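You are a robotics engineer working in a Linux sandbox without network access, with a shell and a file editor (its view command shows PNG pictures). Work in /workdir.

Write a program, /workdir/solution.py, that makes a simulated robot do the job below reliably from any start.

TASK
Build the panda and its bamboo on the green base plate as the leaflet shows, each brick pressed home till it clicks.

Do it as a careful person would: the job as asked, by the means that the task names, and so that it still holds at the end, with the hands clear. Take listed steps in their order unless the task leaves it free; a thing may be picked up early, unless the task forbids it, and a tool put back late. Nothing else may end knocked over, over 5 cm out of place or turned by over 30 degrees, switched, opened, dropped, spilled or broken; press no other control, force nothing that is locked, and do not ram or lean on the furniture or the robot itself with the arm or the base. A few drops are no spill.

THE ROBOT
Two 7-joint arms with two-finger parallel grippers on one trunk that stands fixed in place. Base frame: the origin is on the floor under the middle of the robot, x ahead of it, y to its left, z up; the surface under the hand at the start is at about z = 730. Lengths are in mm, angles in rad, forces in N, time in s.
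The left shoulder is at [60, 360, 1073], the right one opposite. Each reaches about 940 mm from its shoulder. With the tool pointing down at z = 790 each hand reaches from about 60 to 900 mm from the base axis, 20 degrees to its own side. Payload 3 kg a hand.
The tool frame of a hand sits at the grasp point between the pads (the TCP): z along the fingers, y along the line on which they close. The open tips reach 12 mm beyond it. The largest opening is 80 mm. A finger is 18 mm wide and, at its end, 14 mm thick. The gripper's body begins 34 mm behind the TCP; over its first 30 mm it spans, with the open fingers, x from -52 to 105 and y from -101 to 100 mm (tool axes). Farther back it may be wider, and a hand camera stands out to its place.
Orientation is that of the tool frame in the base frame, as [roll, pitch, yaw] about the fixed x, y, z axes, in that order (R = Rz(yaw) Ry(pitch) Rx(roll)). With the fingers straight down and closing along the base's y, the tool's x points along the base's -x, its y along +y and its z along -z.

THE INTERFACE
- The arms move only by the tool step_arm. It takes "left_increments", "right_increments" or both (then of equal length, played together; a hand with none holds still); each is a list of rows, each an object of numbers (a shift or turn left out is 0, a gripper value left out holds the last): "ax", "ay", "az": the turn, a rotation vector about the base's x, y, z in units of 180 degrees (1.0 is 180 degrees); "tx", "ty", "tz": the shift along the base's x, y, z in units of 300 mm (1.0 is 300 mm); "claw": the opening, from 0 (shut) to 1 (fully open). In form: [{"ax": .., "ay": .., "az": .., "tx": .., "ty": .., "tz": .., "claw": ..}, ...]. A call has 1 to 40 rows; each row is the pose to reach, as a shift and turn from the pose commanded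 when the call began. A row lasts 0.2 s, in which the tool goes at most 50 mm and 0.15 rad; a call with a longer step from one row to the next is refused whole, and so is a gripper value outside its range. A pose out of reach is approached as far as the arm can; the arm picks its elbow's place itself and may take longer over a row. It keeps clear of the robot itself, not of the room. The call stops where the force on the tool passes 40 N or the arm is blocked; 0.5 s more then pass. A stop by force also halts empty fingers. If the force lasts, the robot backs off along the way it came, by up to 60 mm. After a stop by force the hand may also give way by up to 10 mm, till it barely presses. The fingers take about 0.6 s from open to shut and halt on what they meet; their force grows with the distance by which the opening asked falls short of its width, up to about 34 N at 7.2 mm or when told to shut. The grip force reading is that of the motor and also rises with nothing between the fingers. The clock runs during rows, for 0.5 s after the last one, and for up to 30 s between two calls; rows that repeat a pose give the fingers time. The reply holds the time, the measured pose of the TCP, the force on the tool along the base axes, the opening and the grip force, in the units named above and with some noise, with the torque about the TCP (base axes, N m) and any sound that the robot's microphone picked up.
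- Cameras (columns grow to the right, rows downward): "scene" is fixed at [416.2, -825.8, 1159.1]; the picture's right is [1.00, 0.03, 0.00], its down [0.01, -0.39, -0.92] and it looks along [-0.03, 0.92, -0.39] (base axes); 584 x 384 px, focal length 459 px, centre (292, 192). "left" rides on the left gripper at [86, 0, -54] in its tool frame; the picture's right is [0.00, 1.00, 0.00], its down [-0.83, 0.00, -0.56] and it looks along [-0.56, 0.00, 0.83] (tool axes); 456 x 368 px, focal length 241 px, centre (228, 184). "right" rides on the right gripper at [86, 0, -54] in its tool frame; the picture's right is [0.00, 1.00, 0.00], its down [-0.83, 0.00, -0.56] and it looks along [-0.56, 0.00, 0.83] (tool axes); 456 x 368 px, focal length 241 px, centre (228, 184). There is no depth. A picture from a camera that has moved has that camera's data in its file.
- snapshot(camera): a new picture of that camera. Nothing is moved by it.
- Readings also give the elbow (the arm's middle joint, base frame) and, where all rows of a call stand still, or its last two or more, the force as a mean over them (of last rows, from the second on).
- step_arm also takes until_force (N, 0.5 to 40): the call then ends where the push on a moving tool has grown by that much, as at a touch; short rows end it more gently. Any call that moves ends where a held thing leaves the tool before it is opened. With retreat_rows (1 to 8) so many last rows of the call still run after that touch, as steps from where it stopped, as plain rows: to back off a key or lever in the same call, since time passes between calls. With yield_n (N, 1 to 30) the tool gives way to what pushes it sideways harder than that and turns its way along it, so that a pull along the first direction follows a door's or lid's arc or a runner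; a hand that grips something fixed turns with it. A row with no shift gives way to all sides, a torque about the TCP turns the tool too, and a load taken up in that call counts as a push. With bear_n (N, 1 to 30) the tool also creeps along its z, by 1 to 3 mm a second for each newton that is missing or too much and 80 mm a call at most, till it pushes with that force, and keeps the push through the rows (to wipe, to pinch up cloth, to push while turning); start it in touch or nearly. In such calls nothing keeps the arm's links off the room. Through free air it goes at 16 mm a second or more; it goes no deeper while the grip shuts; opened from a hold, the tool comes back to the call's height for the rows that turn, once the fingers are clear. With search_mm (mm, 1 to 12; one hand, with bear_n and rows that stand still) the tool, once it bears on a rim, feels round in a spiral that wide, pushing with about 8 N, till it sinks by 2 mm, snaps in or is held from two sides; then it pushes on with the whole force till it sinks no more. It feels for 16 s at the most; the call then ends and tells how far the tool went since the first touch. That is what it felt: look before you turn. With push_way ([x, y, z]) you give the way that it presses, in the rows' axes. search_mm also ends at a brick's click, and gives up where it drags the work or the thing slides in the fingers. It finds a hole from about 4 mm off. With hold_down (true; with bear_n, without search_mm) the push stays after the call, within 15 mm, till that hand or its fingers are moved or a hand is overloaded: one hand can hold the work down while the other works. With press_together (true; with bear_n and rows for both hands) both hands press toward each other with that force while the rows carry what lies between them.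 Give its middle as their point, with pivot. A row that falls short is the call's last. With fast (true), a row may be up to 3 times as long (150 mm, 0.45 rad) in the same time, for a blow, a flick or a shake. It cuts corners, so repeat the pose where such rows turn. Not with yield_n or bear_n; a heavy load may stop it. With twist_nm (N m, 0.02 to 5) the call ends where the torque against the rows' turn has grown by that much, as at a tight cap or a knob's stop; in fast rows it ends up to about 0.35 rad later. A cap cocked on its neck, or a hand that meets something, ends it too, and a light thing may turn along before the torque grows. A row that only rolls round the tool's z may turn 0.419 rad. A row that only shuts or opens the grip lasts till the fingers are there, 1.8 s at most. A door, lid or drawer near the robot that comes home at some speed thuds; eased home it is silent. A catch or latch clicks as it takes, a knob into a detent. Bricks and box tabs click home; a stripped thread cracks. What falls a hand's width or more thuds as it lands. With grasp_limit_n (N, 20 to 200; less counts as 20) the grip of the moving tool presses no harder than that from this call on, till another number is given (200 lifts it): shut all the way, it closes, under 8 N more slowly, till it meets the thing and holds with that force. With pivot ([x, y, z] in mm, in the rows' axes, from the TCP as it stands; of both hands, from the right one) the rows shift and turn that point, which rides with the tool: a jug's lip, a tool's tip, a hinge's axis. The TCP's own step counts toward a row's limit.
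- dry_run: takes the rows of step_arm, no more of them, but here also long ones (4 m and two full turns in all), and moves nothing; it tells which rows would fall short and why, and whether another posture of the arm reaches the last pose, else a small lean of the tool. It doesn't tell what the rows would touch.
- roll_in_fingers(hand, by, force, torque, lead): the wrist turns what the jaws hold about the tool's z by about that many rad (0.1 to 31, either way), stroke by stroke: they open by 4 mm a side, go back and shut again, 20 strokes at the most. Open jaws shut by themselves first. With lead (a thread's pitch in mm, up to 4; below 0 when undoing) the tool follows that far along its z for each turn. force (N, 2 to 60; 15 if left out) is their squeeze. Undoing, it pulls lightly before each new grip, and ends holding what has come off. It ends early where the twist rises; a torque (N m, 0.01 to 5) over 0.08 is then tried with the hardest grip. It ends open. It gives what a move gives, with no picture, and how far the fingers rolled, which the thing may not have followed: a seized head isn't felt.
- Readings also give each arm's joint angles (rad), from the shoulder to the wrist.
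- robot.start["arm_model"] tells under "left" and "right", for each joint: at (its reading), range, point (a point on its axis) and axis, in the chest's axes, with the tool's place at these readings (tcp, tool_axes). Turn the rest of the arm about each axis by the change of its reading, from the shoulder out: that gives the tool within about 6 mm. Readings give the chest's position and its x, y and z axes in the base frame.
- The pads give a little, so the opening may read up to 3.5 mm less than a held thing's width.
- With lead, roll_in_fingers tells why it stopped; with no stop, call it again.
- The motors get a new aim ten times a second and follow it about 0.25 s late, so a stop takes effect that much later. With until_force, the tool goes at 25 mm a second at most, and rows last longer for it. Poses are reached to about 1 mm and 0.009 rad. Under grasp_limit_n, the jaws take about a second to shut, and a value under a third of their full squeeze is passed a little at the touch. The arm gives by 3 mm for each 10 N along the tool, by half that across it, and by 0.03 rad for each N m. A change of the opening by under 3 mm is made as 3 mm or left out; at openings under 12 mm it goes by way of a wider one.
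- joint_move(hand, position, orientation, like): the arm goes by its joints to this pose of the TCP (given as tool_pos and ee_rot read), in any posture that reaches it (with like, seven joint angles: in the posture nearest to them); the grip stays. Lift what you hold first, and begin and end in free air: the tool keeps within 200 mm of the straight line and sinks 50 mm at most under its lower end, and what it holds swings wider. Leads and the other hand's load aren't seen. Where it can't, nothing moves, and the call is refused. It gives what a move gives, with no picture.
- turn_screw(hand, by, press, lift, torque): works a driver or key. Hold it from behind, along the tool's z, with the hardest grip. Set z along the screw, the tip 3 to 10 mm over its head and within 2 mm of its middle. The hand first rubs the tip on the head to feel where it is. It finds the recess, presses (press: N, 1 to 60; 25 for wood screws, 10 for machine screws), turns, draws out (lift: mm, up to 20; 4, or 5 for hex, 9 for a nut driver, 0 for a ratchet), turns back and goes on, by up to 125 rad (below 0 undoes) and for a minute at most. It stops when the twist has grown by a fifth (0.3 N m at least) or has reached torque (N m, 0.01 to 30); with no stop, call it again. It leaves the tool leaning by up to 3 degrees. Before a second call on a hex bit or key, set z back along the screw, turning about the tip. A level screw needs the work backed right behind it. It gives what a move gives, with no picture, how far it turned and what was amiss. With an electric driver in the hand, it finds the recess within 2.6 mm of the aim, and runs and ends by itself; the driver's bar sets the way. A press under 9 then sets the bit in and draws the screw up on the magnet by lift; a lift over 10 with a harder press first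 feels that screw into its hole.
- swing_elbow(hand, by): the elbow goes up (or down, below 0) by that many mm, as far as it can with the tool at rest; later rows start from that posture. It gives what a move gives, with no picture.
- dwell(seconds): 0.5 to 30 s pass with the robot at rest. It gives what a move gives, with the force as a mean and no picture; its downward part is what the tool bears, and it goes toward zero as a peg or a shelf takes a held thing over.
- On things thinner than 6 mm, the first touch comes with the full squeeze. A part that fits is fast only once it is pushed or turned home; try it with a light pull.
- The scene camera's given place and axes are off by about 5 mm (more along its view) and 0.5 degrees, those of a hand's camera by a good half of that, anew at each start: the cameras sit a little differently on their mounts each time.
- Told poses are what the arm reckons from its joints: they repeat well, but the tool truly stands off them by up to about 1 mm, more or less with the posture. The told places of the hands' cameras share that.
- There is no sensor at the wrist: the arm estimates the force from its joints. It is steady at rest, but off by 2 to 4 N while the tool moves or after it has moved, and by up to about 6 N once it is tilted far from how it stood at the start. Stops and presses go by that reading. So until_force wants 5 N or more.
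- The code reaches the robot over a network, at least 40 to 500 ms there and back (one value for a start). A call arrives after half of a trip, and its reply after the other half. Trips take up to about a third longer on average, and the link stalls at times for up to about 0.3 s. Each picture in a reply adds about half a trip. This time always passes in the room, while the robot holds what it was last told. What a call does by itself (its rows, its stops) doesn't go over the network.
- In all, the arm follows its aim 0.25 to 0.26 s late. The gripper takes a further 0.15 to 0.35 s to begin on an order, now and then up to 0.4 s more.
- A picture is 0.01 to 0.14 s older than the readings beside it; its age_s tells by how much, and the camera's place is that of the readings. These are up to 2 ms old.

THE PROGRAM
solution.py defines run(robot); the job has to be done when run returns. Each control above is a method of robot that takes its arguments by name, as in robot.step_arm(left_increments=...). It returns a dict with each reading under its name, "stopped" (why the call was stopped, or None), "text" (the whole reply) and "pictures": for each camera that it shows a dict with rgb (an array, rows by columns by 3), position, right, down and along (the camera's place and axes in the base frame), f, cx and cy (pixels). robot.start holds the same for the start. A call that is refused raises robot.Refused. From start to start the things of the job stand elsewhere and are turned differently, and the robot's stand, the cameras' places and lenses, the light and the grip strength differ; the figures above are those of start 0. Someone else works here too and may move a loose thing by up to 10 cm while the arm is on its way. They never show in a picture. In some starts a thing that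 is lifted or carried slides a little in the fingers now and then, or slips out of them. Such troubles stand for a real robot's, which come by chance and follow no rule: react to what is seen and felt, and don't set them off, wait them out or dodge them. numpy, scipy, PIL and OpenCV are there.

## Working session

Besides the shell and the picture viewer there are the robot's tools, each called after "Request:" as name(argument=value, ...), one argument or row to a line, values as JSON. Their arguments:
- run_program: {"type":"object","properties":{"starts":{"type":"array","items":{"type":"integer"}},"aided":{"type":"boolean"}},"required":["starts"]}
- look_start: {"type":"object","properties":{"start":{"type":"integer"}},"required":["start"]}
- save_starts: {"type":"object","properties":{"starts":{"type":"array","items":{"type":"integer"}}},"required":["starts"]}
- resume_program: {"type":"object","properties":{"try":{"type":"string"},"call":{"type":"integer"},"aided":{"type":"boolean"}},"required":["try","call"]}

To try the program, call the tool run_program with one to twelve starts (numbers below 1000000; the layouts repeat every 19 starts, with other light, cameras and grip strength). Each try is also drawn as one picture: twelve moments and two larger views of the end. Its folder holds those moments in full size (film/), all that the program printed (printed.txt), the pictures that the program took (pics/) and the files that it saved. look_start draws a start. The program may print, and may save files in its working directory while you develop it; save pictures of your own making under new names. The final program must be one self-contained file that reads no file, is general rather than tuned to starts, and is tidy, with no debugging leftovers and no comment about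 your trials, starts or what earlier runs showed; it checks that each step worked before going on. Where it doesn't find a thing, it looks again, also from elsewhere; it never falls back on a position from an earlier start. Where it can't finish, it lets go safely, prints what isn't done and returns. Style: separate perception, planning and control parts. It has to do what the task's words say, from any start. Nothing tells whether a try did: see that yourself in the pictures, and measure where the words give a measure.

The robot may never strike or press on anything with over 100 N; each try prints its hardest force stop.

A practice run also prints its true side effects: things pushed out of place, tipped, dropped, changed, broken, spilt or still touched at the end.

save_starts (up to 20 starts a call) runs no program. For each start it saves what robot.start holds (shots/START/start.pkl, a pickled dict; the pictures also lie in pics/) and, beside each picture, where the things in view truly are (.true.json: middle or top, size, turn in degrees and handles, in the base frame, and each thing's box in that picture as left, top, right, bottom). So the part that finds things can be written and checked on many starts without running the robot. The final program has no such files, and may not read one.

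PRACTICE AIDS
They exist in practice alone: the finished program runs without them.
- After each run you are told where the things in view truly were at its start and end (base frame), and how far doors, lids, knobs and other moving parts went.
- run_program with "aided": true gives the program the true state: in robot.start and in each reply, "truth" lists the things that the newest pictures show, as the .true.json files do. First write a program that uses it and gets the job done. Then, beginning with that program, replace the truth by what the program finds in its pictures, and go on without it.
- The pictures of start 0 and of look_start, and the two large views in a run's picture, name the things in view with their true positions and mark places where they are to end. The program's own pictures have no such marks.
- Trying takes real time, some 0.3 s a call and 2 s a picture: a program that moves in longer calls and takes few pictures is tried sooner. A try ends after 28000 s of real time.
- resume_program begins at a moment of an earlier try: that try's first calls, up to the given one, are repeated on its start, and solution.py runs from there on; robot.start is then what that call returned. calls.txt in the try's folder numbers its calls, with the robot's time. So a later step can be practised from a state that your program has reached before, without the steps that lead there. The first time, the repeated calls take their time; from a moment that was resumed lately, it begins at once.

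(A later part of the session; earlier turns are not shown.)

Request:
run_program(
  starts=[300,301,302,303,304,305,306,307,308,309,310,311],
  aided=false,
)

```text
start 300: the program ran to its end; ended at 671 s after 415 calls; force stops 1, the hardest at 40 N; side effects: none; picture: runs/049_start300/film.png
truly, at the start (base frame, mm): green base plate middle [417.0, 97.0, 741.0], turned -116.0 degrees; white two-by-two brick middle [354.0, 363.0, 748.0], turned -106.0 degrees; black two-by-four brick middle [503.0, -99.0, 748.0], turned 101.0 degrees; black two-by-four brick middle [617.0, -166.0, 748.0], turned -27.0 degrees; white two-by-two building plate middle [690.0, 44.0, 741.0], turned 10.0 degrees; white two-by-two building plate middle [481.0, 406.0, 741.0], turned -88.0 degrees; white two-by-four brick middle [683.0, 294.0, 748.0], turned -130.0 degrees; black two-by-six brick middle [397.0, -95.0, 748.0], turned -161.0 degrees; white two-by-six brick middle [371.0, -273.0, 748.0], turned 101.0 degrees; white two-by-two brick middle [555.0, -270.0, 748.0], turned 127.0 degrees; black one-by-two brick middle [444.0, 347.0, 748.0], turned 103.0 degrees; black one-by-two brick middle [642.0, 228.0, 748.0], turned -174.0 degrees; white one-by-two brick middle [679.0, -150.0, 748.0], turned -78.0 degrees; white one-by-two brick middle [355.0, 435.0, 742.0], turned 148.0 degrees; white two-by-six brick middle [631.0, -359.0, 748.0], turned 78.0 degrees; black two-by-two brick middle [563.0, 76.0, 748.0], turned 105.0 degrees
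truly, at the end (base frame, mm): green base plate middle [410.0, 109.0, 741.0], turned -117.0 degrees; black two-by-four brick middle [382.0, 51.0, 754.0], turned -26.0 degrees; black two-by-four brick middle [410.0, 109.0, 754.0], turned -27.0 degrees; white two-by-two building plate middle [396.0, 44.0, 767.0], turned -26.0 degrees; white two-by-four brick middle [382.0, 87.0, 773.0], turned -117.0 degrees; black two-by-six brick middle [382.0, 87.0, 793.0], turned -117.0 degrees; white two-by-six brick middle [382.0, 87.0, 812.0], turned 63.0 degrees; white two-by-two brick middle [382.0, 87.0, 831.0], turned 153.0 degrees; black one-by-two brick middle [371.0, 65.0, 831.0], turned -27.0 degrees; black one-by-two brick middle [393.0, 108.0, 831.0], turned 153.0 degrees; white one-by-two brick middle [400.0, 123.0, 831.0], turned -27.0 degrees; white one-by-two brick middle [364.0, 51.0, 831.0], turned 153.0 degrees; white two-by-six brick middle [382.0, 87.0, 850.0], turned 63.0 degrees; black two-by-two brick middle [397.0, 115.0, 869.0], turned 63.0 degrees; black two-by-two brick middle [368.0, 58.0, 869.0], turned 64.0 degrees; green two-by-two brick middle [453.0, 159.0, 754.0], turned -117.0 degrees

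start 301: the program ran to its end; ended at 1266 s after 798 calls; force stops 0; side effects: none; picture: runs/049_start301/film.png
truly, at the start (base frame, mm): green base plate middle [505.0, 87.0, 741.0], turned 91.0 degrees; white two-by-two brick middle [572.0, 517.0, 748.0], turned -6.0 degrees; black two-by-four brick middle [514.0, 232.0, 748.0], turned 79.0 degrees; black two-by-four brick middle [375.0, 74.0, 748.0], turned 152.0 degrees; white two-by-two building plate middle [679.0, 133.0, 741.0], turned -179.0 degrees; white two-by-two building plate middle [476.0, 408.0, 741.0], turned -6.0 degrees; white two-by-four brick middle [675.0, 503.0, 748.0], turned -93.0 degrees; black two-by-six brick middle [607.0, 121.0, 748.0], turned 72.0 degrees; white two-by-six brick middle [385.0, -255.0, 748.0], turned -167.0 degrees; white two-by-two brick middle [556.0, -223.0, 748.0], turned 163.0 degrees; black one-by-two brick middle [407.0, 504.0, 748.0], turned 25.0 degrees; black one-by-two brick middle [663.0, 257.0, 748.0], turned -166.0 degrees; white one-by-two brick middle [324.0, 10.0, 746.0], turned 42.0 degrees; white one-by-two brick middle [524.0, 381.0, 748.0], turned 34.0 degrees; white two-by-six brick middle [644.0, -227.0, 748.0], turned 122.0 degrees; black two-by-two brick middle [587.0, -102.0, 748.0], turned -163.0 degrees
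truly, at the end (base frame, mm): green base plate middle [493.0, 92.0, 741.0], turned 92.0 degrees; black two-by-four brick middle [495.0, 28.0, 754.0], turned -178.0 degrees; white two-by-two building plate middle [511.0, 28.0, 767.0], turned -178.0 degrees; white two-by-two building plate middle [509.0, 92.0, 767.0], turned 2.0 degrees; black two-by-six brick middle [478.0, 59.0, 792.0], turned 92.0 degrees; white two-by-six brick middle [477.0, 59.0, 850.0], turned -88.0 degrees; white two-by-six brick middle [477.0, 59.0, 812.0], turned 92.0 degrees; black two-by-two brick middle [478.0, 27.0, 869.0], turned -178.0 degrees; black two-by-two brick middle [476.0, 91.0, 869.0], turned 92.0 degrees; green two-by-two brick middle [507.0, 156.0, 754.0], turned 92.0 degrees; yellow two-by-two brick middle [507.0, 156.0, 773.0], turned -88.0 degrees; green two-by-two brick middle [507.0, 156.0, 793.0], turned -88.0 degrees; yellow sock middle [555.0, 644.0, 755.0], its own corners (two of the hem, then the upper outer ends) [[576.0, 673.0, 737.0], [547.0, 596.0, 738.0], [561.0, 597.0, 746.0], [499.0, 619.0, 752.0]], the middle of its top edge [552.0, 671.0, 762.0], 31% lying open; blue sock tray middle [560.0, 675.0, 750.0], turned 90.0 degrees; yellow sock middle [561.0, 722.0, 753.0], its own corners (two of the hem, then the upper outer ends) [[630.0, 725.0, 740.0], [537.0, 751.0, 756.0], [543.0, 715.0, 736.0], [538.0, 674.0, 738.0]], the middle of its top edge [594.0, 712.0, 767.0], 32% lying open
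Not done: the click of 1 of the bricks that are in place.

start 302: the program ran to its end; ended at 619 s after 385 calls; force stops 0; side effects: none; picture: runs/049_start302/film.png
truly, at the start (base frame, mm): green base plate middle [574.0, 140.0, 741.0], turned 43.0 degrees; white two-by-two brick middle [609.0, 544.0, 742.0], turned 71.0 degrees; black two-by-four brick middle [648.0, 324.0, 748.0], turned 13.0 degrees; black two-by-four brick middle [610.0, -90.0, 748.0], turned 25.0 degrees; white two-by-two building plate middle [402.0, 291.0, 741.0], turned 104.0 degrees; white two-by-two building plate middle [445.0, 559.0, 735.0], turned -56.0 degrees; white two-by-four brick middle [739.0, 416.0, 748.0], turned -151.0 degrees; black two-by-six brick middle [514.0, -131.0, 748.0], turned -95.0 degrees; white two-by-six brick middle [429.0, -194.0, 748.0], turned 149.0 degrees; white two-by-two brick middle [467.0, -283.0, 748.0], turned -36.0 degrees; black one-by-two brick middle [500.0, 469.0, 748.0], turned -117.0 degrees; black one-by-two brick middle [704.0, 141.0, 748.0], turned -25.0 degrees; white one-by-two brick middle [666.0, 18.0, 748.0], turned -113.0 degrees; white one-by-two brick middle [481.0, 351.0, 748.0], turned 28.0 degrees; white two-by-six brick middle [648.0, -275.0, 748.0], turned 80.0 degrees; black two-by-two brick middle [437.0, -22.0, 748.0], turned -146.0 degrees
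truly, at the end (base frame, mm): green base plate middle [566.0, 138.0, 741.0], turned 43.0 degrees; white two-by-two brick middle [600.0, 148.0, 754.0], turned 43.0 degrees; black two-by-four brick middle [612.0, 182.0, 754.0], turned 133.0 degrees; black two-by-four brick middle [566.0, 138.0, 754.0], turned -47.0 degrees; white two-by-two building plate middle [601.0, 193.0, 767.0], turned 133.0 degrees; white two-by-two building plate middle [555.0, 149.0, 767.0], turned -137.0 degrees; white two-by-four brick middle [600.0, 148.0, 773.0], turned -137.0 degrees; black two-by-six brick middle [600.0, 148.0, 793.0], turned -137.0 degrees; white two-by-six brick middle [600.0, 148.0, 812.0], turned -137.0 degrees; white two-by-two brick middle [600.0, 148.0, 831.0], turned 43.0 degrees; black one-by-two brick middle [582.0, 132.0, 831.0], turned -47.0 degrees; black one-by-two brick middle [617.0, 165.0, 831.0], turned -47.0 degrees; white one-by-two brick middle [629.0, 176.0, 831.0], turned -47.0 degrees; white one-by-two brick middle [570.0, 121.0, 831.0], turned -47.0 degrees; white two-by-six brick middle [599.0, 148.0, 850.0], turned 43.0 degrees; black two-by-two brick middle [623.0, 170.0, 870.0], turned -137.0 degrees

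start 303: the program ran to its end; ended at 986 s after 542 calls; force stops 0; side effects: none; picture: runs/049_start303/film.png
truly, at the start (base frame, mm): green base plate middle [397.0, 105.0, 741.0], turned 151.0 degrees; white two-by-two brick middle [299.0, 423.0, 748.0], turned 85.0 degrees; black two-by-four brick middle [537.0, 269.0, 748.0], turned 32.0 degrees; black two-by-four brick middle [447.0, -19.0, 748.0], turned 147.0 degrees; white two-by-two building plate middle [371.0, 324.0, 741.0], turned 69.0 degrees; white two-by-two building plate middle [436.0, 342.0, 741.0], turned -163.0 degrees; white two-by-four brick middle [638.0, 385.0, 748.0], turned -88.0 degrees; black two-by-six brick middle [554.0, 90.0, 748.0], turned -61.0 degrees; white two-by-six brick middle [528.0, -304.0, 748.0], turned -168.0 degrees; white two-by-two brick middle [319.0, -164.0, 748.0], turned -97.0 degrees; black one-by-two brick middle [527.0, 520.0, 748.0], turned -109.0 degrees; black one-by-two brick middle [415.0, 223.0, 748.0], turned -111.0 degrees; white one-by-two brick middle [449.0, -142.0, 748.0], turned 7.0 degrees; white one-by-two brick middle [463.0, 510.0, 748.0], turned 146.0 degrees; white two-by-six brick middle [628.0, -285.0, 748.0], turned -86.0 degrees; black two-by-two brick middle [293.0, -44.0, 748.0], turned 178.0 degrees
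truly, at the end (base frame, mm): green base plate middle [389.0, 113.0, 741.0], turned 152.0 degrees; black two-by-four brick middle [389.0, 113.0, 754.0], turned 62.0 degrees; black two-by-four brick middle [333.0, 142.0, 754.0], turned -118.0 degrees; white two-by-two building plate middle [325.0, 128.0, 767.0], turned 63.0 degrees; white two-by-two building plate middle [382.0, 98.0, 767.0], turned -117.0 degrees; white two-by-four brick middle [368.0, 142.0, 773.0], turned -28.0 degrees; black two-by-six brick middle [368.0, 142.0, 793.0], turned -28.0 degrees; white two-by-six brick middle [368.0, 142.0, 812.0], turned -28.0 degrees; white one-by-two brick middle [333.0, 160.0, 831.0], turned -117.0 degrees; white two-by-six brick middle [368.0, 142.0, 850.0], turned 152.0 degrees; black two-by-two brick middle [340.0, 156.0, 869.0], turned 152.0 degrees; black two-by-two brick middle [396.0, 127.0, 870.0], turned -28.0 degrees; green two-by-two brick middle [439.0, 69.0, 754.0], turned -27.0 degrees; yellow two-by-two brick middle [439.0, 69.0, 773.0], turned 152.0 degrees; green two-by-two brick middle [439.0, 69.0, 793.0], turned 152.0 degrees

start 304: the program ran to its end; ended at 932 s after 503 calls; force stops 0; side effects: none; picture: runs/049_start304/film.png
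truly, at the start (base frame, mm): green base plate middle [515.0, 54.0, 741.0], turned 80.0 degrees; white two-by-two brick middle [341.0, 533.0, 742.0], turned 34.0 degrees; black two-by-four brick middle [335.0, 52.0, 748.0], turned -112.0 degrees; black two-by-four brick middle [626.0, -9.0, 748.0], turned 160.0 degrees; white two-by-two building plate middle [651.0, 280.0, 739.0], turned 8.0 degrees; white two-by-two building plate middle [522.0, 477.0, 740.0], turned -57.0 degrees; white two-by-four brick middle [611.0, 463.0, 748.0], turned -60.0 degrees; black two-by-six brick middle [427.0, -160.0, 748.0], turned -89.0 degrees; white two-by-six brick middle [356.0, -230.0, 748.0], turned -91.0 degrees; white two-by-two brick middle [391.0, -334.0, 748.0], turned 122.0 degrees; black one-by-two brick middle [492.0, 410.0, 748.0], turned 35.0 degrees; black one-by-two brick middle [412.0, 199.0, 748.0], turned 119.0 degrees; white one-by-two brick middle [378.0, -141.0, 748.0], turned 130.0 degrees; white one-by-two brick middle [300.0, 387.0, 748.0], turned 78.0 degrees; white two-by-six brick middle [613.0, -287.0, 748.0], turned 73.0 degrees; black two-by-two brick middle [288.0, -137.0, 748.0], turned 76.0 degrees
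truly, at the end (base frame, mm): green base plate middle [507.0, 59.0, 741.0], turned 80.0 degrees; black two-by-four brick middle [507.0, 59.0, 754.0], turned 170.0 degrees; black two-by-four brick middle [496.0, -4.0, 754.0], turned 170.0 degrees; white two-by-two building plate middle [512.0, -7.0, 767.0], turned 170.0 degrees; white two-by-two building plate middle [523.0, 56.0, 767.0], turned 170.0 degrees; white two-by-four brick middle [486.0, 30.0, 773.0], turned -100.0 degrees; black two-by-six brick middle [486.0, 30.0, 793.0], turned -100.0 degrees; white two-by-six brick middle [486.0, 30.0, 812.0], turned -100.0 degrees; white two-by-six brick middle [485.0, 30.0, 850.0], turned 80.0 degrees; black two-by-two brick middle [480.0, -1.0, 869.0], turned 80.0 degrees; black two-by-two brick middle [491.0, 62.0, 869.0], turned -10.0 degrees; green two-by-two brick middle [534.0, 119.0, 754.0], turned 80.0 degrees; yellow two-by-two brick middle [534.0, 119.0, 773.0], turned 170.0 degrees; green two-by-two brick middle [534.0, 119.0, 793.0], turned -10.0 degrees; yellow sock middle [505.0, 594.0, 755.0], its own corners (two of the hem, then the upper outer ends) [[527.0, 622.0, 737.0], [498.0, 546.0, 738.0], [511.0, 547.0, 746.0], [449.0, 569.0, 752.0]], the middle of its top edge [502.0, 620.0, 762.0], 31% lying open; blue sock tray middle [510.0, 625.0, 750.0], turned 90.0 degrees
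Setback: the brick slipped out of the fingers.

start 305: the program ran to its end; ended at 821 s after 513 calls; force stops 0; side effects: none; picture: runs/049_start305/film.png
truly, at the start (base frame, mm): green base plate middle [483.0, 117.0, 741.0], turned -82.0 degrees; white two-by-two brick middle [560.0, 287.0, 748.0], turned -79.0 degrees; black two-by-four brick middle [651.0, 195.0, 748.0], turned 17.0 degrees; black two-by-four brick middle [404.0, -40.0, 748.0], turned 45.0 degrees; white two-by-two building plate middle [689.0, 73.0, 741.0], turned -130.0 degrees; white two-by-two building plate middle [351.0, 478.0, 740.0], turned 133.0 degrees; white two-by-four brick middle [660.0, 371.0, 748.0], turned -1.0 degrees; black two-by-six brick middle [556.0, -110.0, 748.0], turned 177.0 degrees; white two-by-six brick middle [481.0, -214.0, 748.0], turned 76.0 degrees; white two-by-two brick middle [509.0, -321.0, 748.0], turned -146.0 degrees; black one-by-two brick middle [355.0, 320.0, 748.0], turned 146.0 degrees; black one-by-two brick middle [390.0, 77.0, 748.0], turned 129.0 degrees; white one-by-two brick middle [339.0, -268.0, 748.0], turned 171.0 degrees; white one-by-two brick middle [380.0, 421.0, 748.0], turned -9.0 degrees; white two-by-six brick middle [648.0, -309.0, 748.0], turned -64.0 degrees; black two-by-two brick middle [610.0, 71.0, 748.0], turned 86.0 degrees
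truly, at the end (base frame, mm): green base plate middle [475.0, 116.0, 741.0], turned -80.0 degrees; white two-by-two brick middle [464.0, 82.0, 754.0], turned -80.0 degrees; black two-by-four brick middle [475.0, 116.0, 754.0], turned 10.0 degrees; black two-by-four brick middle [486.0, 53.0, 754.0], turned 10.0 degrees; white two-by-two building plate middle [502.0, 56.0, 767.0], turned -80.0 degrees; white two-by-two building plate middle [490.0, 119.0, 767.0], turned 100.0 degrees; white two-by-four brick middle [464.0, 82.0, 773.0], turned -80.0 degrees; black two-by-six brick middle [464.0, 82.0, 793.0], turned 100.0 degrees; white two-by-six brick middle [464.0, 82.0, 812.0], turned 100.0 degrees; white two-by-two brick middle [464.0, 82.0, 831.0], turned -80.0 degrees; white two-by-six brick middle [464.0, 82.0, 850.0], turned -80.0 degrees; black two-by-two brick middle [470.0, 50.0, 869.0], turned 101.0 degrees; black two-by-two brick middle [459.0, 113.0, 869.0], turned 100.0 degrees; green two-by-two brick middle [479.0, 182.0, 754.0], turned 100.0 degrees; yellow two-by-two brick middle [479.0, 182.0, 773.0], turned -80.0 degrees; green two-by-two brick middle [479.0, 182.0, 793.0], turned 100.0 degrees
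Setback: the brick slipped out of the fingers.

start 306: the program ran to its end; ended at 794 s after 510 calls; force stops 0; side effects: none; picture: runs/049_start306/film.png
truly, at the start (base frame, mm): green base plate middle [526.0, 31.0, 741.0], turned -93.0 degrees; white two-by-two brick middle [600.0, 330.0, 748.0], turned -42.0 degrees; black two-by-four brick middle [397.0, 206.0, 748.0], turned 57.0 degrees; black two-by-four brick middle [672.0, 13.0, 748.0], turned -34.0 degrees; white two-by-two building plate middle [547.0, 198.0, 741.0], turned -107.0 degrees; white two-by-two building plate middle [420.0, 423.0, 741.0], turned -6.0 degrees; white two-by-four brick middle [661.0, 370.0, 748.0], turned 78.0 degrees; black two-by-six brick middle [418.0, -75.0, 748.0], turned 83.0 degrees; white two-by-six brick middle [456.0, -352.0, 748.0], turned 55.0 degrees; white two-by-two brick middle [545.0, -281.0, 748.0], turned 79.0 degrees; black one-by-two brick middle [461.0, 485.0, 742.0], turned -99.0 degrees; black one-by-two brick middle [651.0, 117.0, 748.0], turned 58.0 degrees; white one-by-two brick middle [581.0, -186.0, 748.0], turned 133.0 degrees; white one-by-two brick middle [478.0, 370.0, 748.0], turned 161.0 degrees; white two-by-six brick middle [677.0, -386.0, 748.0], turned -7.0 degrees; black two-by-two brick middle [749.0, 19.0, 746.0], turned -73.0 degrees
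truly, at the end (base frame, mm): green base plate middle [519.0, 36.0, 741.0], turned -92.0 degrees; black two-by-four brick middle [519.0, 36.0, 754.0], turned -2.0 degrees; white two-by-two building plate middle [533.0, -28.0, 767.0], turned -92.0 degrees; white two-by-two building plate middle [535.0, 36.0, 767.0], turned -92.0 degrees; white two-by-four brick middle [502.0, 5.0, 773.0], turned 88.0 degrees; black two-by-six brick middle [502.0, 5.0, 793.0], turned 88.0 degrees; white two-by-six brick middle [502.0, 5.0, 812.0], turned 88.0 degrees; white two-by-six brick middle [502.0, 4.0, 850.0], turned 88.0 degrees; black two-by-two brick middle [503.0, 36.0, 869.0], turned 88.0 degrees; black two-by-two brick middle [501.0, -27.0, 869.0], turned 88.0 degrees; green two-by-two brick middle [537.0, 100.0, 754.0], turned -92.0 degrees; yellow two-by-two brick middle [537.0, 100.0, 773.0], turned -92.0 degrees; green two-by-two brick middle [536.0, 100.0, 793.0], turned 178.0 degrees; yellow sock middle [605.0, 544.0, 755.0], its own corners (two of the hem, then the upper outer ends) [[627.0, 572.0, 737.0], [598.0, 496.0, 738.0], [611.0, 497.0, 746.0], [549.0, 519.0, 752.0]], the middle of its top edge [602.0, 570.0, 762.0], 31% lying open; yellow sock middle [611.0, 621.0, 753.0], its own corners (two of the hem, then the upper outer ends) [[681.0, 625.0, 740.0], [587.0, 651.0, 756.0], [593.0, 614.0, 736.0], [588.0, 574.0, 738.0]], the middle of its top edge [644.0, 612.0, 767.0], 32% lying open; blue sock tray middle [610.0, 575.0, 750.0], turned 90.0 degrees

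start 307: the program ran to its end; ended at 718 s after 460 calls; force stops 0; side effects: none; picture: runs/049_start307/film.png
truly, at the start (base frame, mm): green base plate middle [484.0, -49.0, 741.0], turned 157.0 degrees; white two-by-two brick middle [411.0, 344.0, 748.0], turned -122.0 degrees; black two-by-four brick middle [457.0, 182.0, 748.0], turned 73.0 degrees; black two-by-four brick middle [718.0, -171.0, 748.0], turned 10.0 degrees; white two-by-two building plate middle [691.0, 160.0, 741.0], turned -124.0 degrees; white two-by-two building plate middle [402.0, 419.0, 741.0], turned -40.0 degrees; white two-by-four brick middle [680.0, 395.0, 748.0], turned -40.0 degrees; black two-by-six brick middle [413.0, -173.0, 748.0], turned -174.0 degrees; white two-by-six brick middle [594.0, -395.0, 748.0], turned 106.0 degrees; white two-by-two brick middle [433.0, -369.0, 748.0], turned -88.0 degrees; black one-by-two brick middle [535.0, 315.0, 748.0], turned -98.0 degrees; black one-by-two brick middle [449.0, 65.0, 748.0], turned -90.0 degrees; white one-by-two brick middle [638.0, 56.0, 748.0], turned -107.0 degrees; white one-by-two brick middle [577.0, 310.0, 748.0], turned -124.0 degrees; white two-by-six brick middle [690.0, -383.0, 748.0], turned 117.0 degrees; black two-by-two brick middle [720.0, 26.0, 748.0], turned -57.0 degrees
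truly, at the end (base frame, mm): green base plate middle [472.0, -44.0, 741.0], turned 155.0 degrees; white two-by-two brick middle [494.0, -72.0, 831.0], turned -115.0 degrees; black two-by-four brick middle [530.0, -72.0, 754.0], turned 65.0 degrees; black two-by-four brick middle [472.0, -44.0, 754.0], turned 65.0 degrees; white two-by-two building plate middle [537.0, -57.0, 767.0], turned 155.0 degrees; white two-by-two building plate middle [479.0, -30.0, 767.0], turned -25.0 degrees; white two-by-four brick middle [494.0, -73.0, 773.0], turned -25.0 degrees; black two-by-six brick middle [494.0, -72.0, 793.0], turned 155.0 degrees; white two-by-six brick middle [494.0, -72.0, 812.0], turned 155.0 degrees; white two-by-two brick middle [494.0, -73.0, 754.0], turned -115.0 degrees; black one-by-two brick middle [472.0, -62.0, 831.0], turned -115.0 degrees; white one-by-two brick middle [530.0, -89.0, 831.0], turned -115.0 degrees; white one-by-two brick middle [458.0, -55.0, 831.0], turned -115.0 degrees; white two-by-six brick middle [494.0, -72.0, 850.0], turned 155.0 degrees; black two-by-two brick middle [523.0, -85.0, 870.0], turned -115.0 degrees; black two-by-two brick middle [465.0, -58.0, 869.0], turned -115.0 degrees
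Setback: the brick slipped out of the fingers.

start 308: the program ran to its end; ended at 698 s after 403 calls; force stops 0; side effects: none; picture: runs/049_start308/film.png
truly, at the start (base frame, mm): green base plate middle [554.0, -77.0, 741.0], turned 103.0 degrees; white two-by-two brick middle [579.0, 446.0, 742.0], turned 88.0 degrees; black two-by-four brick middle [489.0, 117.0, 748.0], turned 7.0 degrees; black two-by-four brick middle [705.0, 43.0, 748.0], turned -41.0 degrees; white two-by-two building plate middle [617.0, 206.0, 741.0], turned -114.0 degrees; white two-by-two building plate middle [522.0, 301.0, 741.0], turned -168.0 degrees; white two-by-four brick middle [744.0, 380.0, 747.0], turned -96.0 degrees; black two-by-six brick middle [710.0, -153.0, 748.0], turned 92.0 degrees; white two-by-six brick middle [417.0, -260.0, 748.0], turned -19.0 degrees; white two-by-two brick middle [583.0, -389.0, 748.0], turned -132.0 degrees; black one-by-two brick middle [415.0, 397.0, 748.0], turned -45.0 degrees; black one-by-two brick middle [608.0, 128.0, 748.0], turned -55.0 degrees; white one-by-two brick middle [669.0, -56.0, 748.0], turned 46.0 degrees; white one-by-two brick middle [401.0, 291.0, 748.0], turned -2.0 degrees; white two-by-six brick middle [691.0, -341.0, 748.0], turned -14.0 degrees; black two-by-two brick middle [387.0, -60.0, 748.0], turned 114.0 degrees
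truly, at the end (base frame, mm): green base plate middle [543.0, -74.0, 741.0], turned 104.0 degrees; black two-by-four brick middle [558.0, -136.0, 754.0], turned 14.0 degrees; white two-by-two building plate middle [574.0, -132.0, 767.0], turned -76.0 degrees; white two-by-two building plate middle [558.0, -70.0, 767.0], turned -166.0 degrees; white two-by-four brick middle [535.0, -109.0, 773.0], turned -76.0 degrees; black two-by-six brick middle [535.0, -109.0, 793.0], turned 104.0 degrees; white two-by-six brick middle [535.0, -108.0, 812.0], turned -76.0 degrees; white two-by-six brick middle [535.0, -108.0, 850.0], turned 104.0 degrees; black two-by-two brick middle [542.0, -139.0, 870.0], turned -166.0 degrees; black two-by-two brick middle [527.0, -77.0, 869.0], turned 14.0 degrees; green two-by-two brick middle [543.0, -8.0, 754.0], turned 14.0 degrees; yellow two-by-two brick middle [543.0, -8.0, 773.0], turned 104.0 degrees; green two-by-two brick middle [543.0, -8.0, 793.0], turned 104.0 degrees; yellow sock middle [605.0, 544.0, 755.0], its own corners (two of the hem, then the upper outer ends) [[626.0, 573.0, 737.0], [597.0, 496.0, 738.0], [611.0, 497.0, 746.0], [549.0, 519.0, 752.0]], the middle of its top edge [602.0, 571.0, 762.0], 31% lying open; yellow sock middle [611.0, 622.0, 753.0], its own corners (two of the hem, then the upper outer ends) [[680.0, 625.0, 740.0], [587.0, 651.0, 756.0], [593.0, 615.0, 736.0], [588.0, 574.0, 738.0]], the middle of its top edge [644.0, 612.0, 767.0], 32% lying open; blue sock tray middle [610.0, 575.0, 750.0], turned 90.0 degrees

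start 309: the program ran to its end; ended at 682 s after 428 calls; force stops 0; side effects: none; picture: runs/049_start309/film.png
truly, at the start (base frame, mm): green base plate middle [432.0, 101.0, 741.0], turned 91.0 degrees; white two-by-two brick middle [370.0, 580.0, 742.0], turned 18.0 degrees; black two-by-four brick middle [570.0, 122.0, 748.0], turned 150.0 degrees; black two-by-four brick middle [520.0, 14.0, 748.0], turned 108.0 degrees; white two-by-two building plate middle [335.0, 276.0, 741.0], turned 148.0 degrees; white two-by-two building plate middle [398.0, 339.0, 741.0], turned 42.0 degrees; white two-by-four brick middle [652.0, 393.0, 746.0], turned -145.0 degrees; black two-by-six brick middle [439.0, -53.0, 748.0], turned 94.0 degrees; white two-by-six brick middle [520.0, -177.0, 748.0], turned 99.0 degrees; white two-by-two brick middle [296.0, -161.0, 748.0], turned 87.0 degrees; black one-by-two brick middle [330.0, 478.0, 748.0], turned -45.0 degrees; black one-by-two brick middle [316.0, 135.0, 748.0], turned 48.0 degrees; white one-by-two brick middle [630.0, -149.0, 748.0], turned 135.0 degrees; white one-by-two brick middle [432.0, 550.0, 742.0], turned 167.0 degrees; white two-by-six brick middle [575.0, -276.0, 748.0], turned 152.0 degrees; black two-by-two brick middle [461.0, -146.0, 748.0], turned 161.0 degrees
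truly, at the end (base frame, mm): green base plate middle [427.0, 100.0, 741.0], turned 93.0 degrees; black two-by-four brick middle [427.0, 100.0, 754.0], turned -177.0 degrees; black two-by-four brick middle [430.0, 36.0, 754.0], turned -177.0 degrees; white two-by-two building plate middle [446.0, 37.0, 767.0], turned -176.0 degrees; white two-by-two building plate middle [443.0, 101.0, 767.0], turned 3.0 degrees; black two-by-six brick middle [413.0, 67.0, 793.0], turned 93.0 degrees; white two-by-six brick middle [413.0, 67.0, 812.0], turned 93.0 degrees; white two-by-six brick middle [413.0, 67.0, 850.0], turned -87.0 degrees; black two-by-two brick middle [415.0, 35.0, 869.0], turned -177.0 degrees; black two-by-two brick middle [411.0, 99.0, 869.0], turned -177.0 degrees; green two-by-two brick middle [439.0, 165.0, 754.0], turned 93.0 degrees; yellow two-by-two brick middle [439.0, 165.0, 773.0], turned -177.0 degrees; green two-by-two brick middle [439.0, 165.0, 793.0], turned 4.0 degrees; yellow sock middle [505.0, 644.0, 755.0], its own corners (two of the hem, then the upper outer ends) [[527.0, 672.0, 737.0], [498.0, 596.0, 738.0], [511.0, 597.0, 746.0], [449.0, 619.0, 752.0]], the middle of its top edge [502.0, 670.0, 762.0], 31% lying open; blue sock tray middle [510.0, 675.0, 750.0], turned 90.0 degrees; yellow sock middle [511.0, 721.0, 753.0], its own corners (two of the hem, then the upper outer ends) [[581.0, 725.0, 740.0], [487.0, 751.0, 756.0], [493.0, 714.0, 736.0], [488.0, 674.0, 738.0]], the middle of its top edge [544.0, 712.0, 767.0], 32% lying open
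Setback: the brick slipped out of the fingers.

start 310: the program ran to its end; ended at 866 s after 494 calls; force stops 0; side effects: none; picture: runs/049_start310/film.png
truly, at the start (base frame, mm): green base plate middle [662.0, 30.0, 741.0], turned 179.0 degrees; white two-by-two brick middle [549.0, 480.0, 746.0], turned 20.0 degrees; black two-by-four brick middle [474.0, 181.0, 748.0], turned -79.0 degrees; black two-by-four brick middle [694.0, -87.0, 748.0], turned 75.0 degrees; white two-by-two building plate middle [650.0, 156.0, 741.0], turned 26.0 degrees; white two-by-two building plate middle [646.0, 295.0, 741.0], turned -5.0 degrees; white two-by-four brick middle [715.0, 453.0, 748.0], turned 9.0 degrees; black two-by-six brick middle [514.0, -188.0, 748.0], turned -145.0 degrees; white two-by-six brick middle [487.0, -292.0, 748.0], turned 81.0 degrees; white two-by-two brick middle [609.0, -331.0, 748.0], turned -23.0 degrees; black one-by-two brick middle [500.0, 404.0, 748.0], turned 110.0 degrees; black one-by-two brick middle [440.0, 479.0, 746.0], turned 121.0 degrees; white one-by-two brick middle [751.0, -235.0, 748.0], turned 155.0 degrees; white one-by-two brick middle [660.0, 361.0, 748.0], turned 147.0 degrees; white two-by-six brick middle [759.0, -333.0, 748.0], turned 103.0 degrees; black two-by-two brick middle [794.0, 104.0, 747.0], turned -8.0 degrees
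truly, at the end (base frame, mm): green base plate middle [648.0, 33.0, 741.0], turned 178.0 degrees; black two-by-four brick middle [648.0, 33.0, 754.0], turned -92.0 degrees; black two-by-four brick middle [712.0, 31.0, 754.0], turned 88.0 degrees; white two-by-two building plate middle [713.0, 47.0, 767.0], turned -2.0 degrees; white two-by-two building plate middle [649.0, 49.0, 767.0], turned -2.0 degrees; black two-by-six brick middle [680.0, 16.0, 793.0], turned 178.0 degrees; white two-by-six brick middle [680.0, 16.0, 812.0], turned 178.0 degrees; white one-by-two brick middle [640.0, 17.0, 831.0], turned 88.0 degrees; white two-by-six brick middle [680.0, 16.0, 850.0], turned 178.0 degrees; black two-by-two brick middle [712.0, 15.0, 869.0], turned -2.0 degrees; black two-by-two brick middle [648.0, 17.0, 869.0], turned -92.0 degrees; green two-by-two brick middle [585.0, 51.0, 754.0], turned 88.0 degrees; yellow two-by-two brick middle [585.0, 51.0, 773.0], turned -92.0 degrees; green two-by-two brick middle [585.0, 51.0, 793.0], turned 178.0 degrees; yellow sock middle [655.0, 594.0, 755.0], its own corners (two of the hem, then the upper outer ends) [[676.0, 623.0, 737.0], [647.0, 546.0, 738.0], [661.0, 547.0, 746.0], [599.0, 569.0, 752.0]], the middle of its top edge [652.0, 621.0, 762.0], 31% lying open; blue sock tray middle [660.0, 625.0, 750.0], turned 90.0 degrees

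start 311: the program ran to its end; ended at 1029 s after 564 calls; force stops 0; side effects: none; picture: runs/049_start311/film.png
truly, at the start (base frame, mm): green base plate middle [580.0, -132.0, 741.0], turned -90.0 degrees; white two-by-two brick middle [614.0, 393.0, 748.0], turned 158.0 degrees; black two-by-four brick middle [563.0, 131.0, 748.0], turned -143.0 degrees; black two-by-four brick middle [721.0, -132.0, 748.0], turned -118.0 degrees; white two-by-two building plate middle [669.0, -20.0, 741.0], turned -30.0 degrees; white two-by-two building plate middle [593.0, 267.0, 741.0], turned 55.0 degrees; white two-by-four brick middle [768.0, 357.0, 745.0], turned -140.0 degrees; black two-by-six brick middle [447.0, 69.0, 748.0], turned -50.0 degrees; white two-by-six brick middle [442.0, -367.0, 748.0], turned 125.0 degrees; white two-by-two brick middle [563.0, -318.0, 748.0], turned 120.0 degrees; black one-by-two brick middle [401.0, 339.0, 748.0], turned -12.0 degrees; black one-by-two brick middle [746.0, 136.0, 746.0], turned 142.0 degrees; white one-by-two brick middle [413.0, -22.0, 748.0], turned -13.0 degrees; white one-by-two brick middle [523.0, 442.0, 742.0], turned 8.0 degrees; white two-by-six brick middle [700.0, -402.0, 748.0], turned 175.0 degrees; black two-by-two brick middle [422.0, -230.0, 748.0], turned 158.0 degrees
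truly, at the end (base frame, mm): green base plate middle [569.0, -124.0, 741.0], turned -91.0 degrees; black two-by-four brick middle [569.0, -124.0, 754.0], turned 179.0 degrees; black two-by-four brick middle [568.0, -188.0, 754.0], turned -1.0 degrees; white two-by-two building plate middle [584.0, -189.0, 767.0], turned -1.0 degrees; white two-by-two building plate middle [585.0, -125.0, 767.0], turned 89.0 degrees; white two-by-four brick middle [552.0, -156.0, 773.0], turned 89.0 degrees; black two-by-six brick middle [552.0, -156.0, 793.0], turned -91.0 degrees; white two-by-six brick middle [552.0, -156.0, 812.0], turned -91.0 degrees; white two-by-two brick middle [552.0, -156.0, 754.0], turned 179.0 degrees; black one-by-two brick middle [552.0, -180.0, 831.0], turned -1.0 degrees; white one-by-two brick middle [552.0, -196.0, 831.0], turned -1.0 degrees; white one-by-two brick middle [553.0, -116.0, 831.0], turned 179.0 degrees; white two-by-six brick middle [552.0, -156.0, 850.0], turned -91.0 degrees; black two-by-two brick middle [552.0, -188.0, 869.0], turned 179.0 degrees; black two-by-two brick middle [553.0, -124.0, 869.0], turned -91.0 degrees; green two-by-two brick middle [585.0, -61.0, 754.0], turned 179.0 degrees
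Setback: the brick slipped out of the fingers.
```

```bash
cd /workdir && ls runs/049_start301 && cat runs/049_start301/printed.txt && head -5 runs/049_start301/calls.txt | cut -c1-400 && grep -n -i -E "click|pop" runs/049_start301/calls.txt | cut -c1-200 | head -60; cat ends.py; cat net
```

```text
calls.txt
film
film.png
pics
printed.txt
solution.py
Not done: the click of 1 of the bricks that are in place.
1 1.9 s step_arm
2 4.5 s step_arm
3 4.6 s snapshot
4 6.6 s step_arm
5 6.7 s snapshot
import sys,glob
from PIL import Image, ImageDraw
run=sys.argv[1]
ds=sorted(glob.glob(f'runs/{run}_start*'))
W,H=456,368
sheet=Image.new('RGB',(W*4,H*((len(ds)+3)//4)))
for i,d in enumerate(ds):
    ps=sorted(glob.glob(d+'/pics/*.png'))
    im=Image.open(ps[-1]).convert('RGB')
    im=im.crop((76,30,380,275)).resize((W,H),Image.LANCZOS)
    ImageDraw.Draw(im).text((4,4),d.split('start')[1],fill=(255,255,0))
    sheet.paste(im,(i%4*W,i//4*H))
sheet.save('v/ends.png')
#!/usr/bin/env python3
# net RUN: clicks less pops less bricks, after each seat
import sys,glob,re
for d in sorted(glob.glob(f'/workdir/runs/{sys.argv[1]}*')):
    n=0; out=[]; pops=0
    try: L=open(d+'/log.txt').readlines()
    except OSError: continue
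    for l in L:
        if '== seat' in l:
            k=int(l.split()[3]); out.append(n-k)
        if 'HEARD' in l:
            n+=l.count('click')-l.count('pop'); pops+=l.count('pop')
            if 'HEARD in' in l: print('   ',l.strip())
    print(d.split('/')[-1],' '.join('.' if x==0 else '%+d'%x for x in out),'pops',pops)
```

View /workdir/runs/049_start301/film.png

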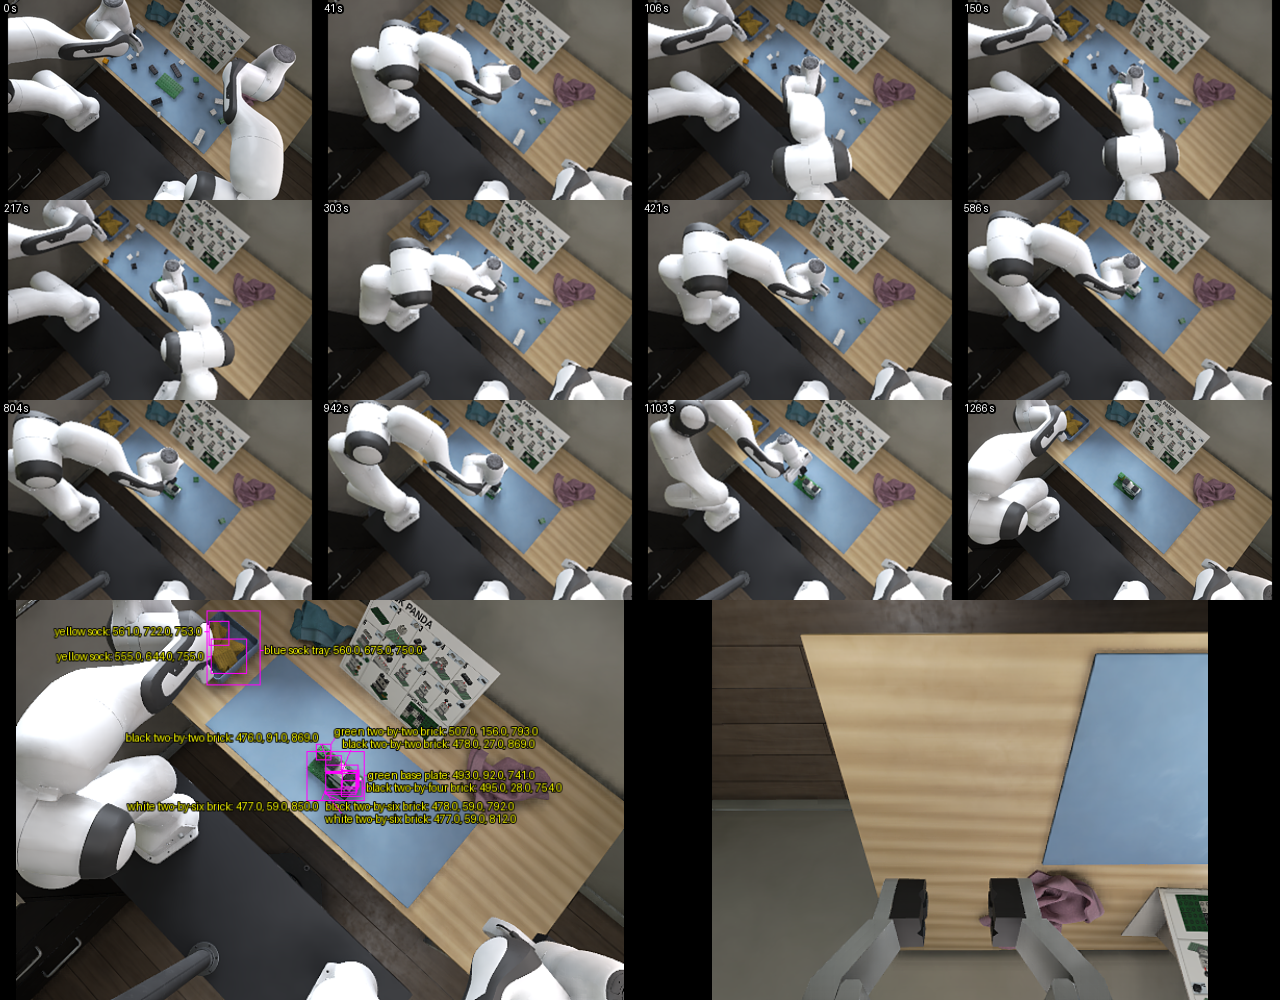

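```bash
cd /workdir && rm -f v/*.png; python3 ends.py 049; ls runs/049_start301/pics | tr '\n' ' ' | cut -c1-3000; echo; awk '{printf "%s:%s:%s ", $1,$2,substr($4,1,2)}' runs/049_start301/calls.txt | cut -c1-200
```

```text
000_left.json 000_left.png 000_right.json 000_right.png 000_scene.json 000_scene.png 003_right.json 003_right.png 006_right.json 006_right.png 008_right.json 008_right.png 010_right.json 010_right.png 014_left.json 014_left.png 016_left.json 016_left.png 019_left.json 019_left.png 021_left.json 021_left.png 025_left.json 025_left.png 029_left.json 029_left.png 039_left.json 039_left.png 044_right.json 044_right.png 048_right.json 048_right.png 058_right.json 058_right.png 062_right.json 062_right.png 074_right.json 074_right.png 080_right.json 080_right.png 087_right.json 087_right.png 089_right.json 089_right.png 091_right.json 091_right.png 098_right.json 098_right.png 100_right.json 100_right.png 102_right.json 102_right.png 106_right.json 106_right.png 108_right.json 108_right.png 110_right.json 110_right.png 120_right.json 120_right.png 126_right.json 126_right.png 135_right.json 135_right.png 141_right.json 141_right.png 148_right.json 148_right.png 161_left.json 161_left.png 167_left.json 167_left.png 179_left.json 179_left.png 185_left.json 185_left.png 191_left.json 191_left.png 193_left.json 193_left.png 195_left.json 195_left.png 202_left.json 202_left.png 214_left.json 214_left.png 219_left.json 219_left.png 223_left.json 223_left.png 235_left.json 235_left.png 240_left.json 240_left.png 250_right.json 250_right.png 255_right.json 255_right.png 267_right.json 267_right.png 269_right.json 269_right.png 271_right.json 271_right.png 283_right.json 283_right.png 285_right.json 285_right.png 299_left.json 299_left.png 304_left.json 304_left.png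 309_left.json 309_left.png 311_left.json 311_left.png 313_left.json 313_left.png 317_left.json 317_left.png 319_left.json 319_left.png 321_left.json 321_left.png 329_left.json 329_left.png 335_left.json 335_left.png 344_left.json 344_left.png 349_left.json 349_left.png 359_left.json 359_left.png 364_left.json 364_left.png 374_right.json 374_right.png 386_left.json 386_left.png 391_left.json 391_left.png 402_left.json 402_left.png 408_left.json 408_left.png 416_left.json 416_left.png 438_left.json 438_left.png 458_left.json 458_left.png 463_left.json 463_left.png 466_left.json 466_left.png 478_left.json 478_left.png 498_left.json 498_left.png 503_left.json 503_left.png 507_left.json 507_left.png 509_left.json 509_left.png 511_left.json 511_left.png 514_left.json 514_left.png 516_left.json 516_left.png 518_left.json 518_left.png 524_left.json 524_left.png 526_left.json 526_left.png 528_left.json 528_left.png 534_left.json 534_left.png 536_left.json 536_left.png 538_left.json 538_left.png 544_left.json 544_left.png 546_left.json 546_left.png 548_left.json 548_left.png 551_left.json 551_left.png 553_left.json 553_left.png 555_left.json 555_left.png 558_left.json 558_left.png 560_left.json 560_left.png 570_left.json 570_left.png 575_left.json 575_left.png 578_left.json 578_left.png 589_left.json 589_left.png 610_left.json 610_left.png 615_left.json 615_left.png 620_left.json 620_left.png 622_left.json 62

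1:1.9:st 2:4.5:st 3:4.6:sn 4:6.6:st 5:6.7:sn 6:8.7:st 7:8.8:sn 8:10.8:st 9:10.9:sn 10:13.7:st 11:15.1:st 12:15.1:sn 13:17.2:st 14:17.2:sn 15:20.0:st 16:20.1:sn 17:22.9:st 18:22.9:sn 19:29.5:dr 20:33.7
```

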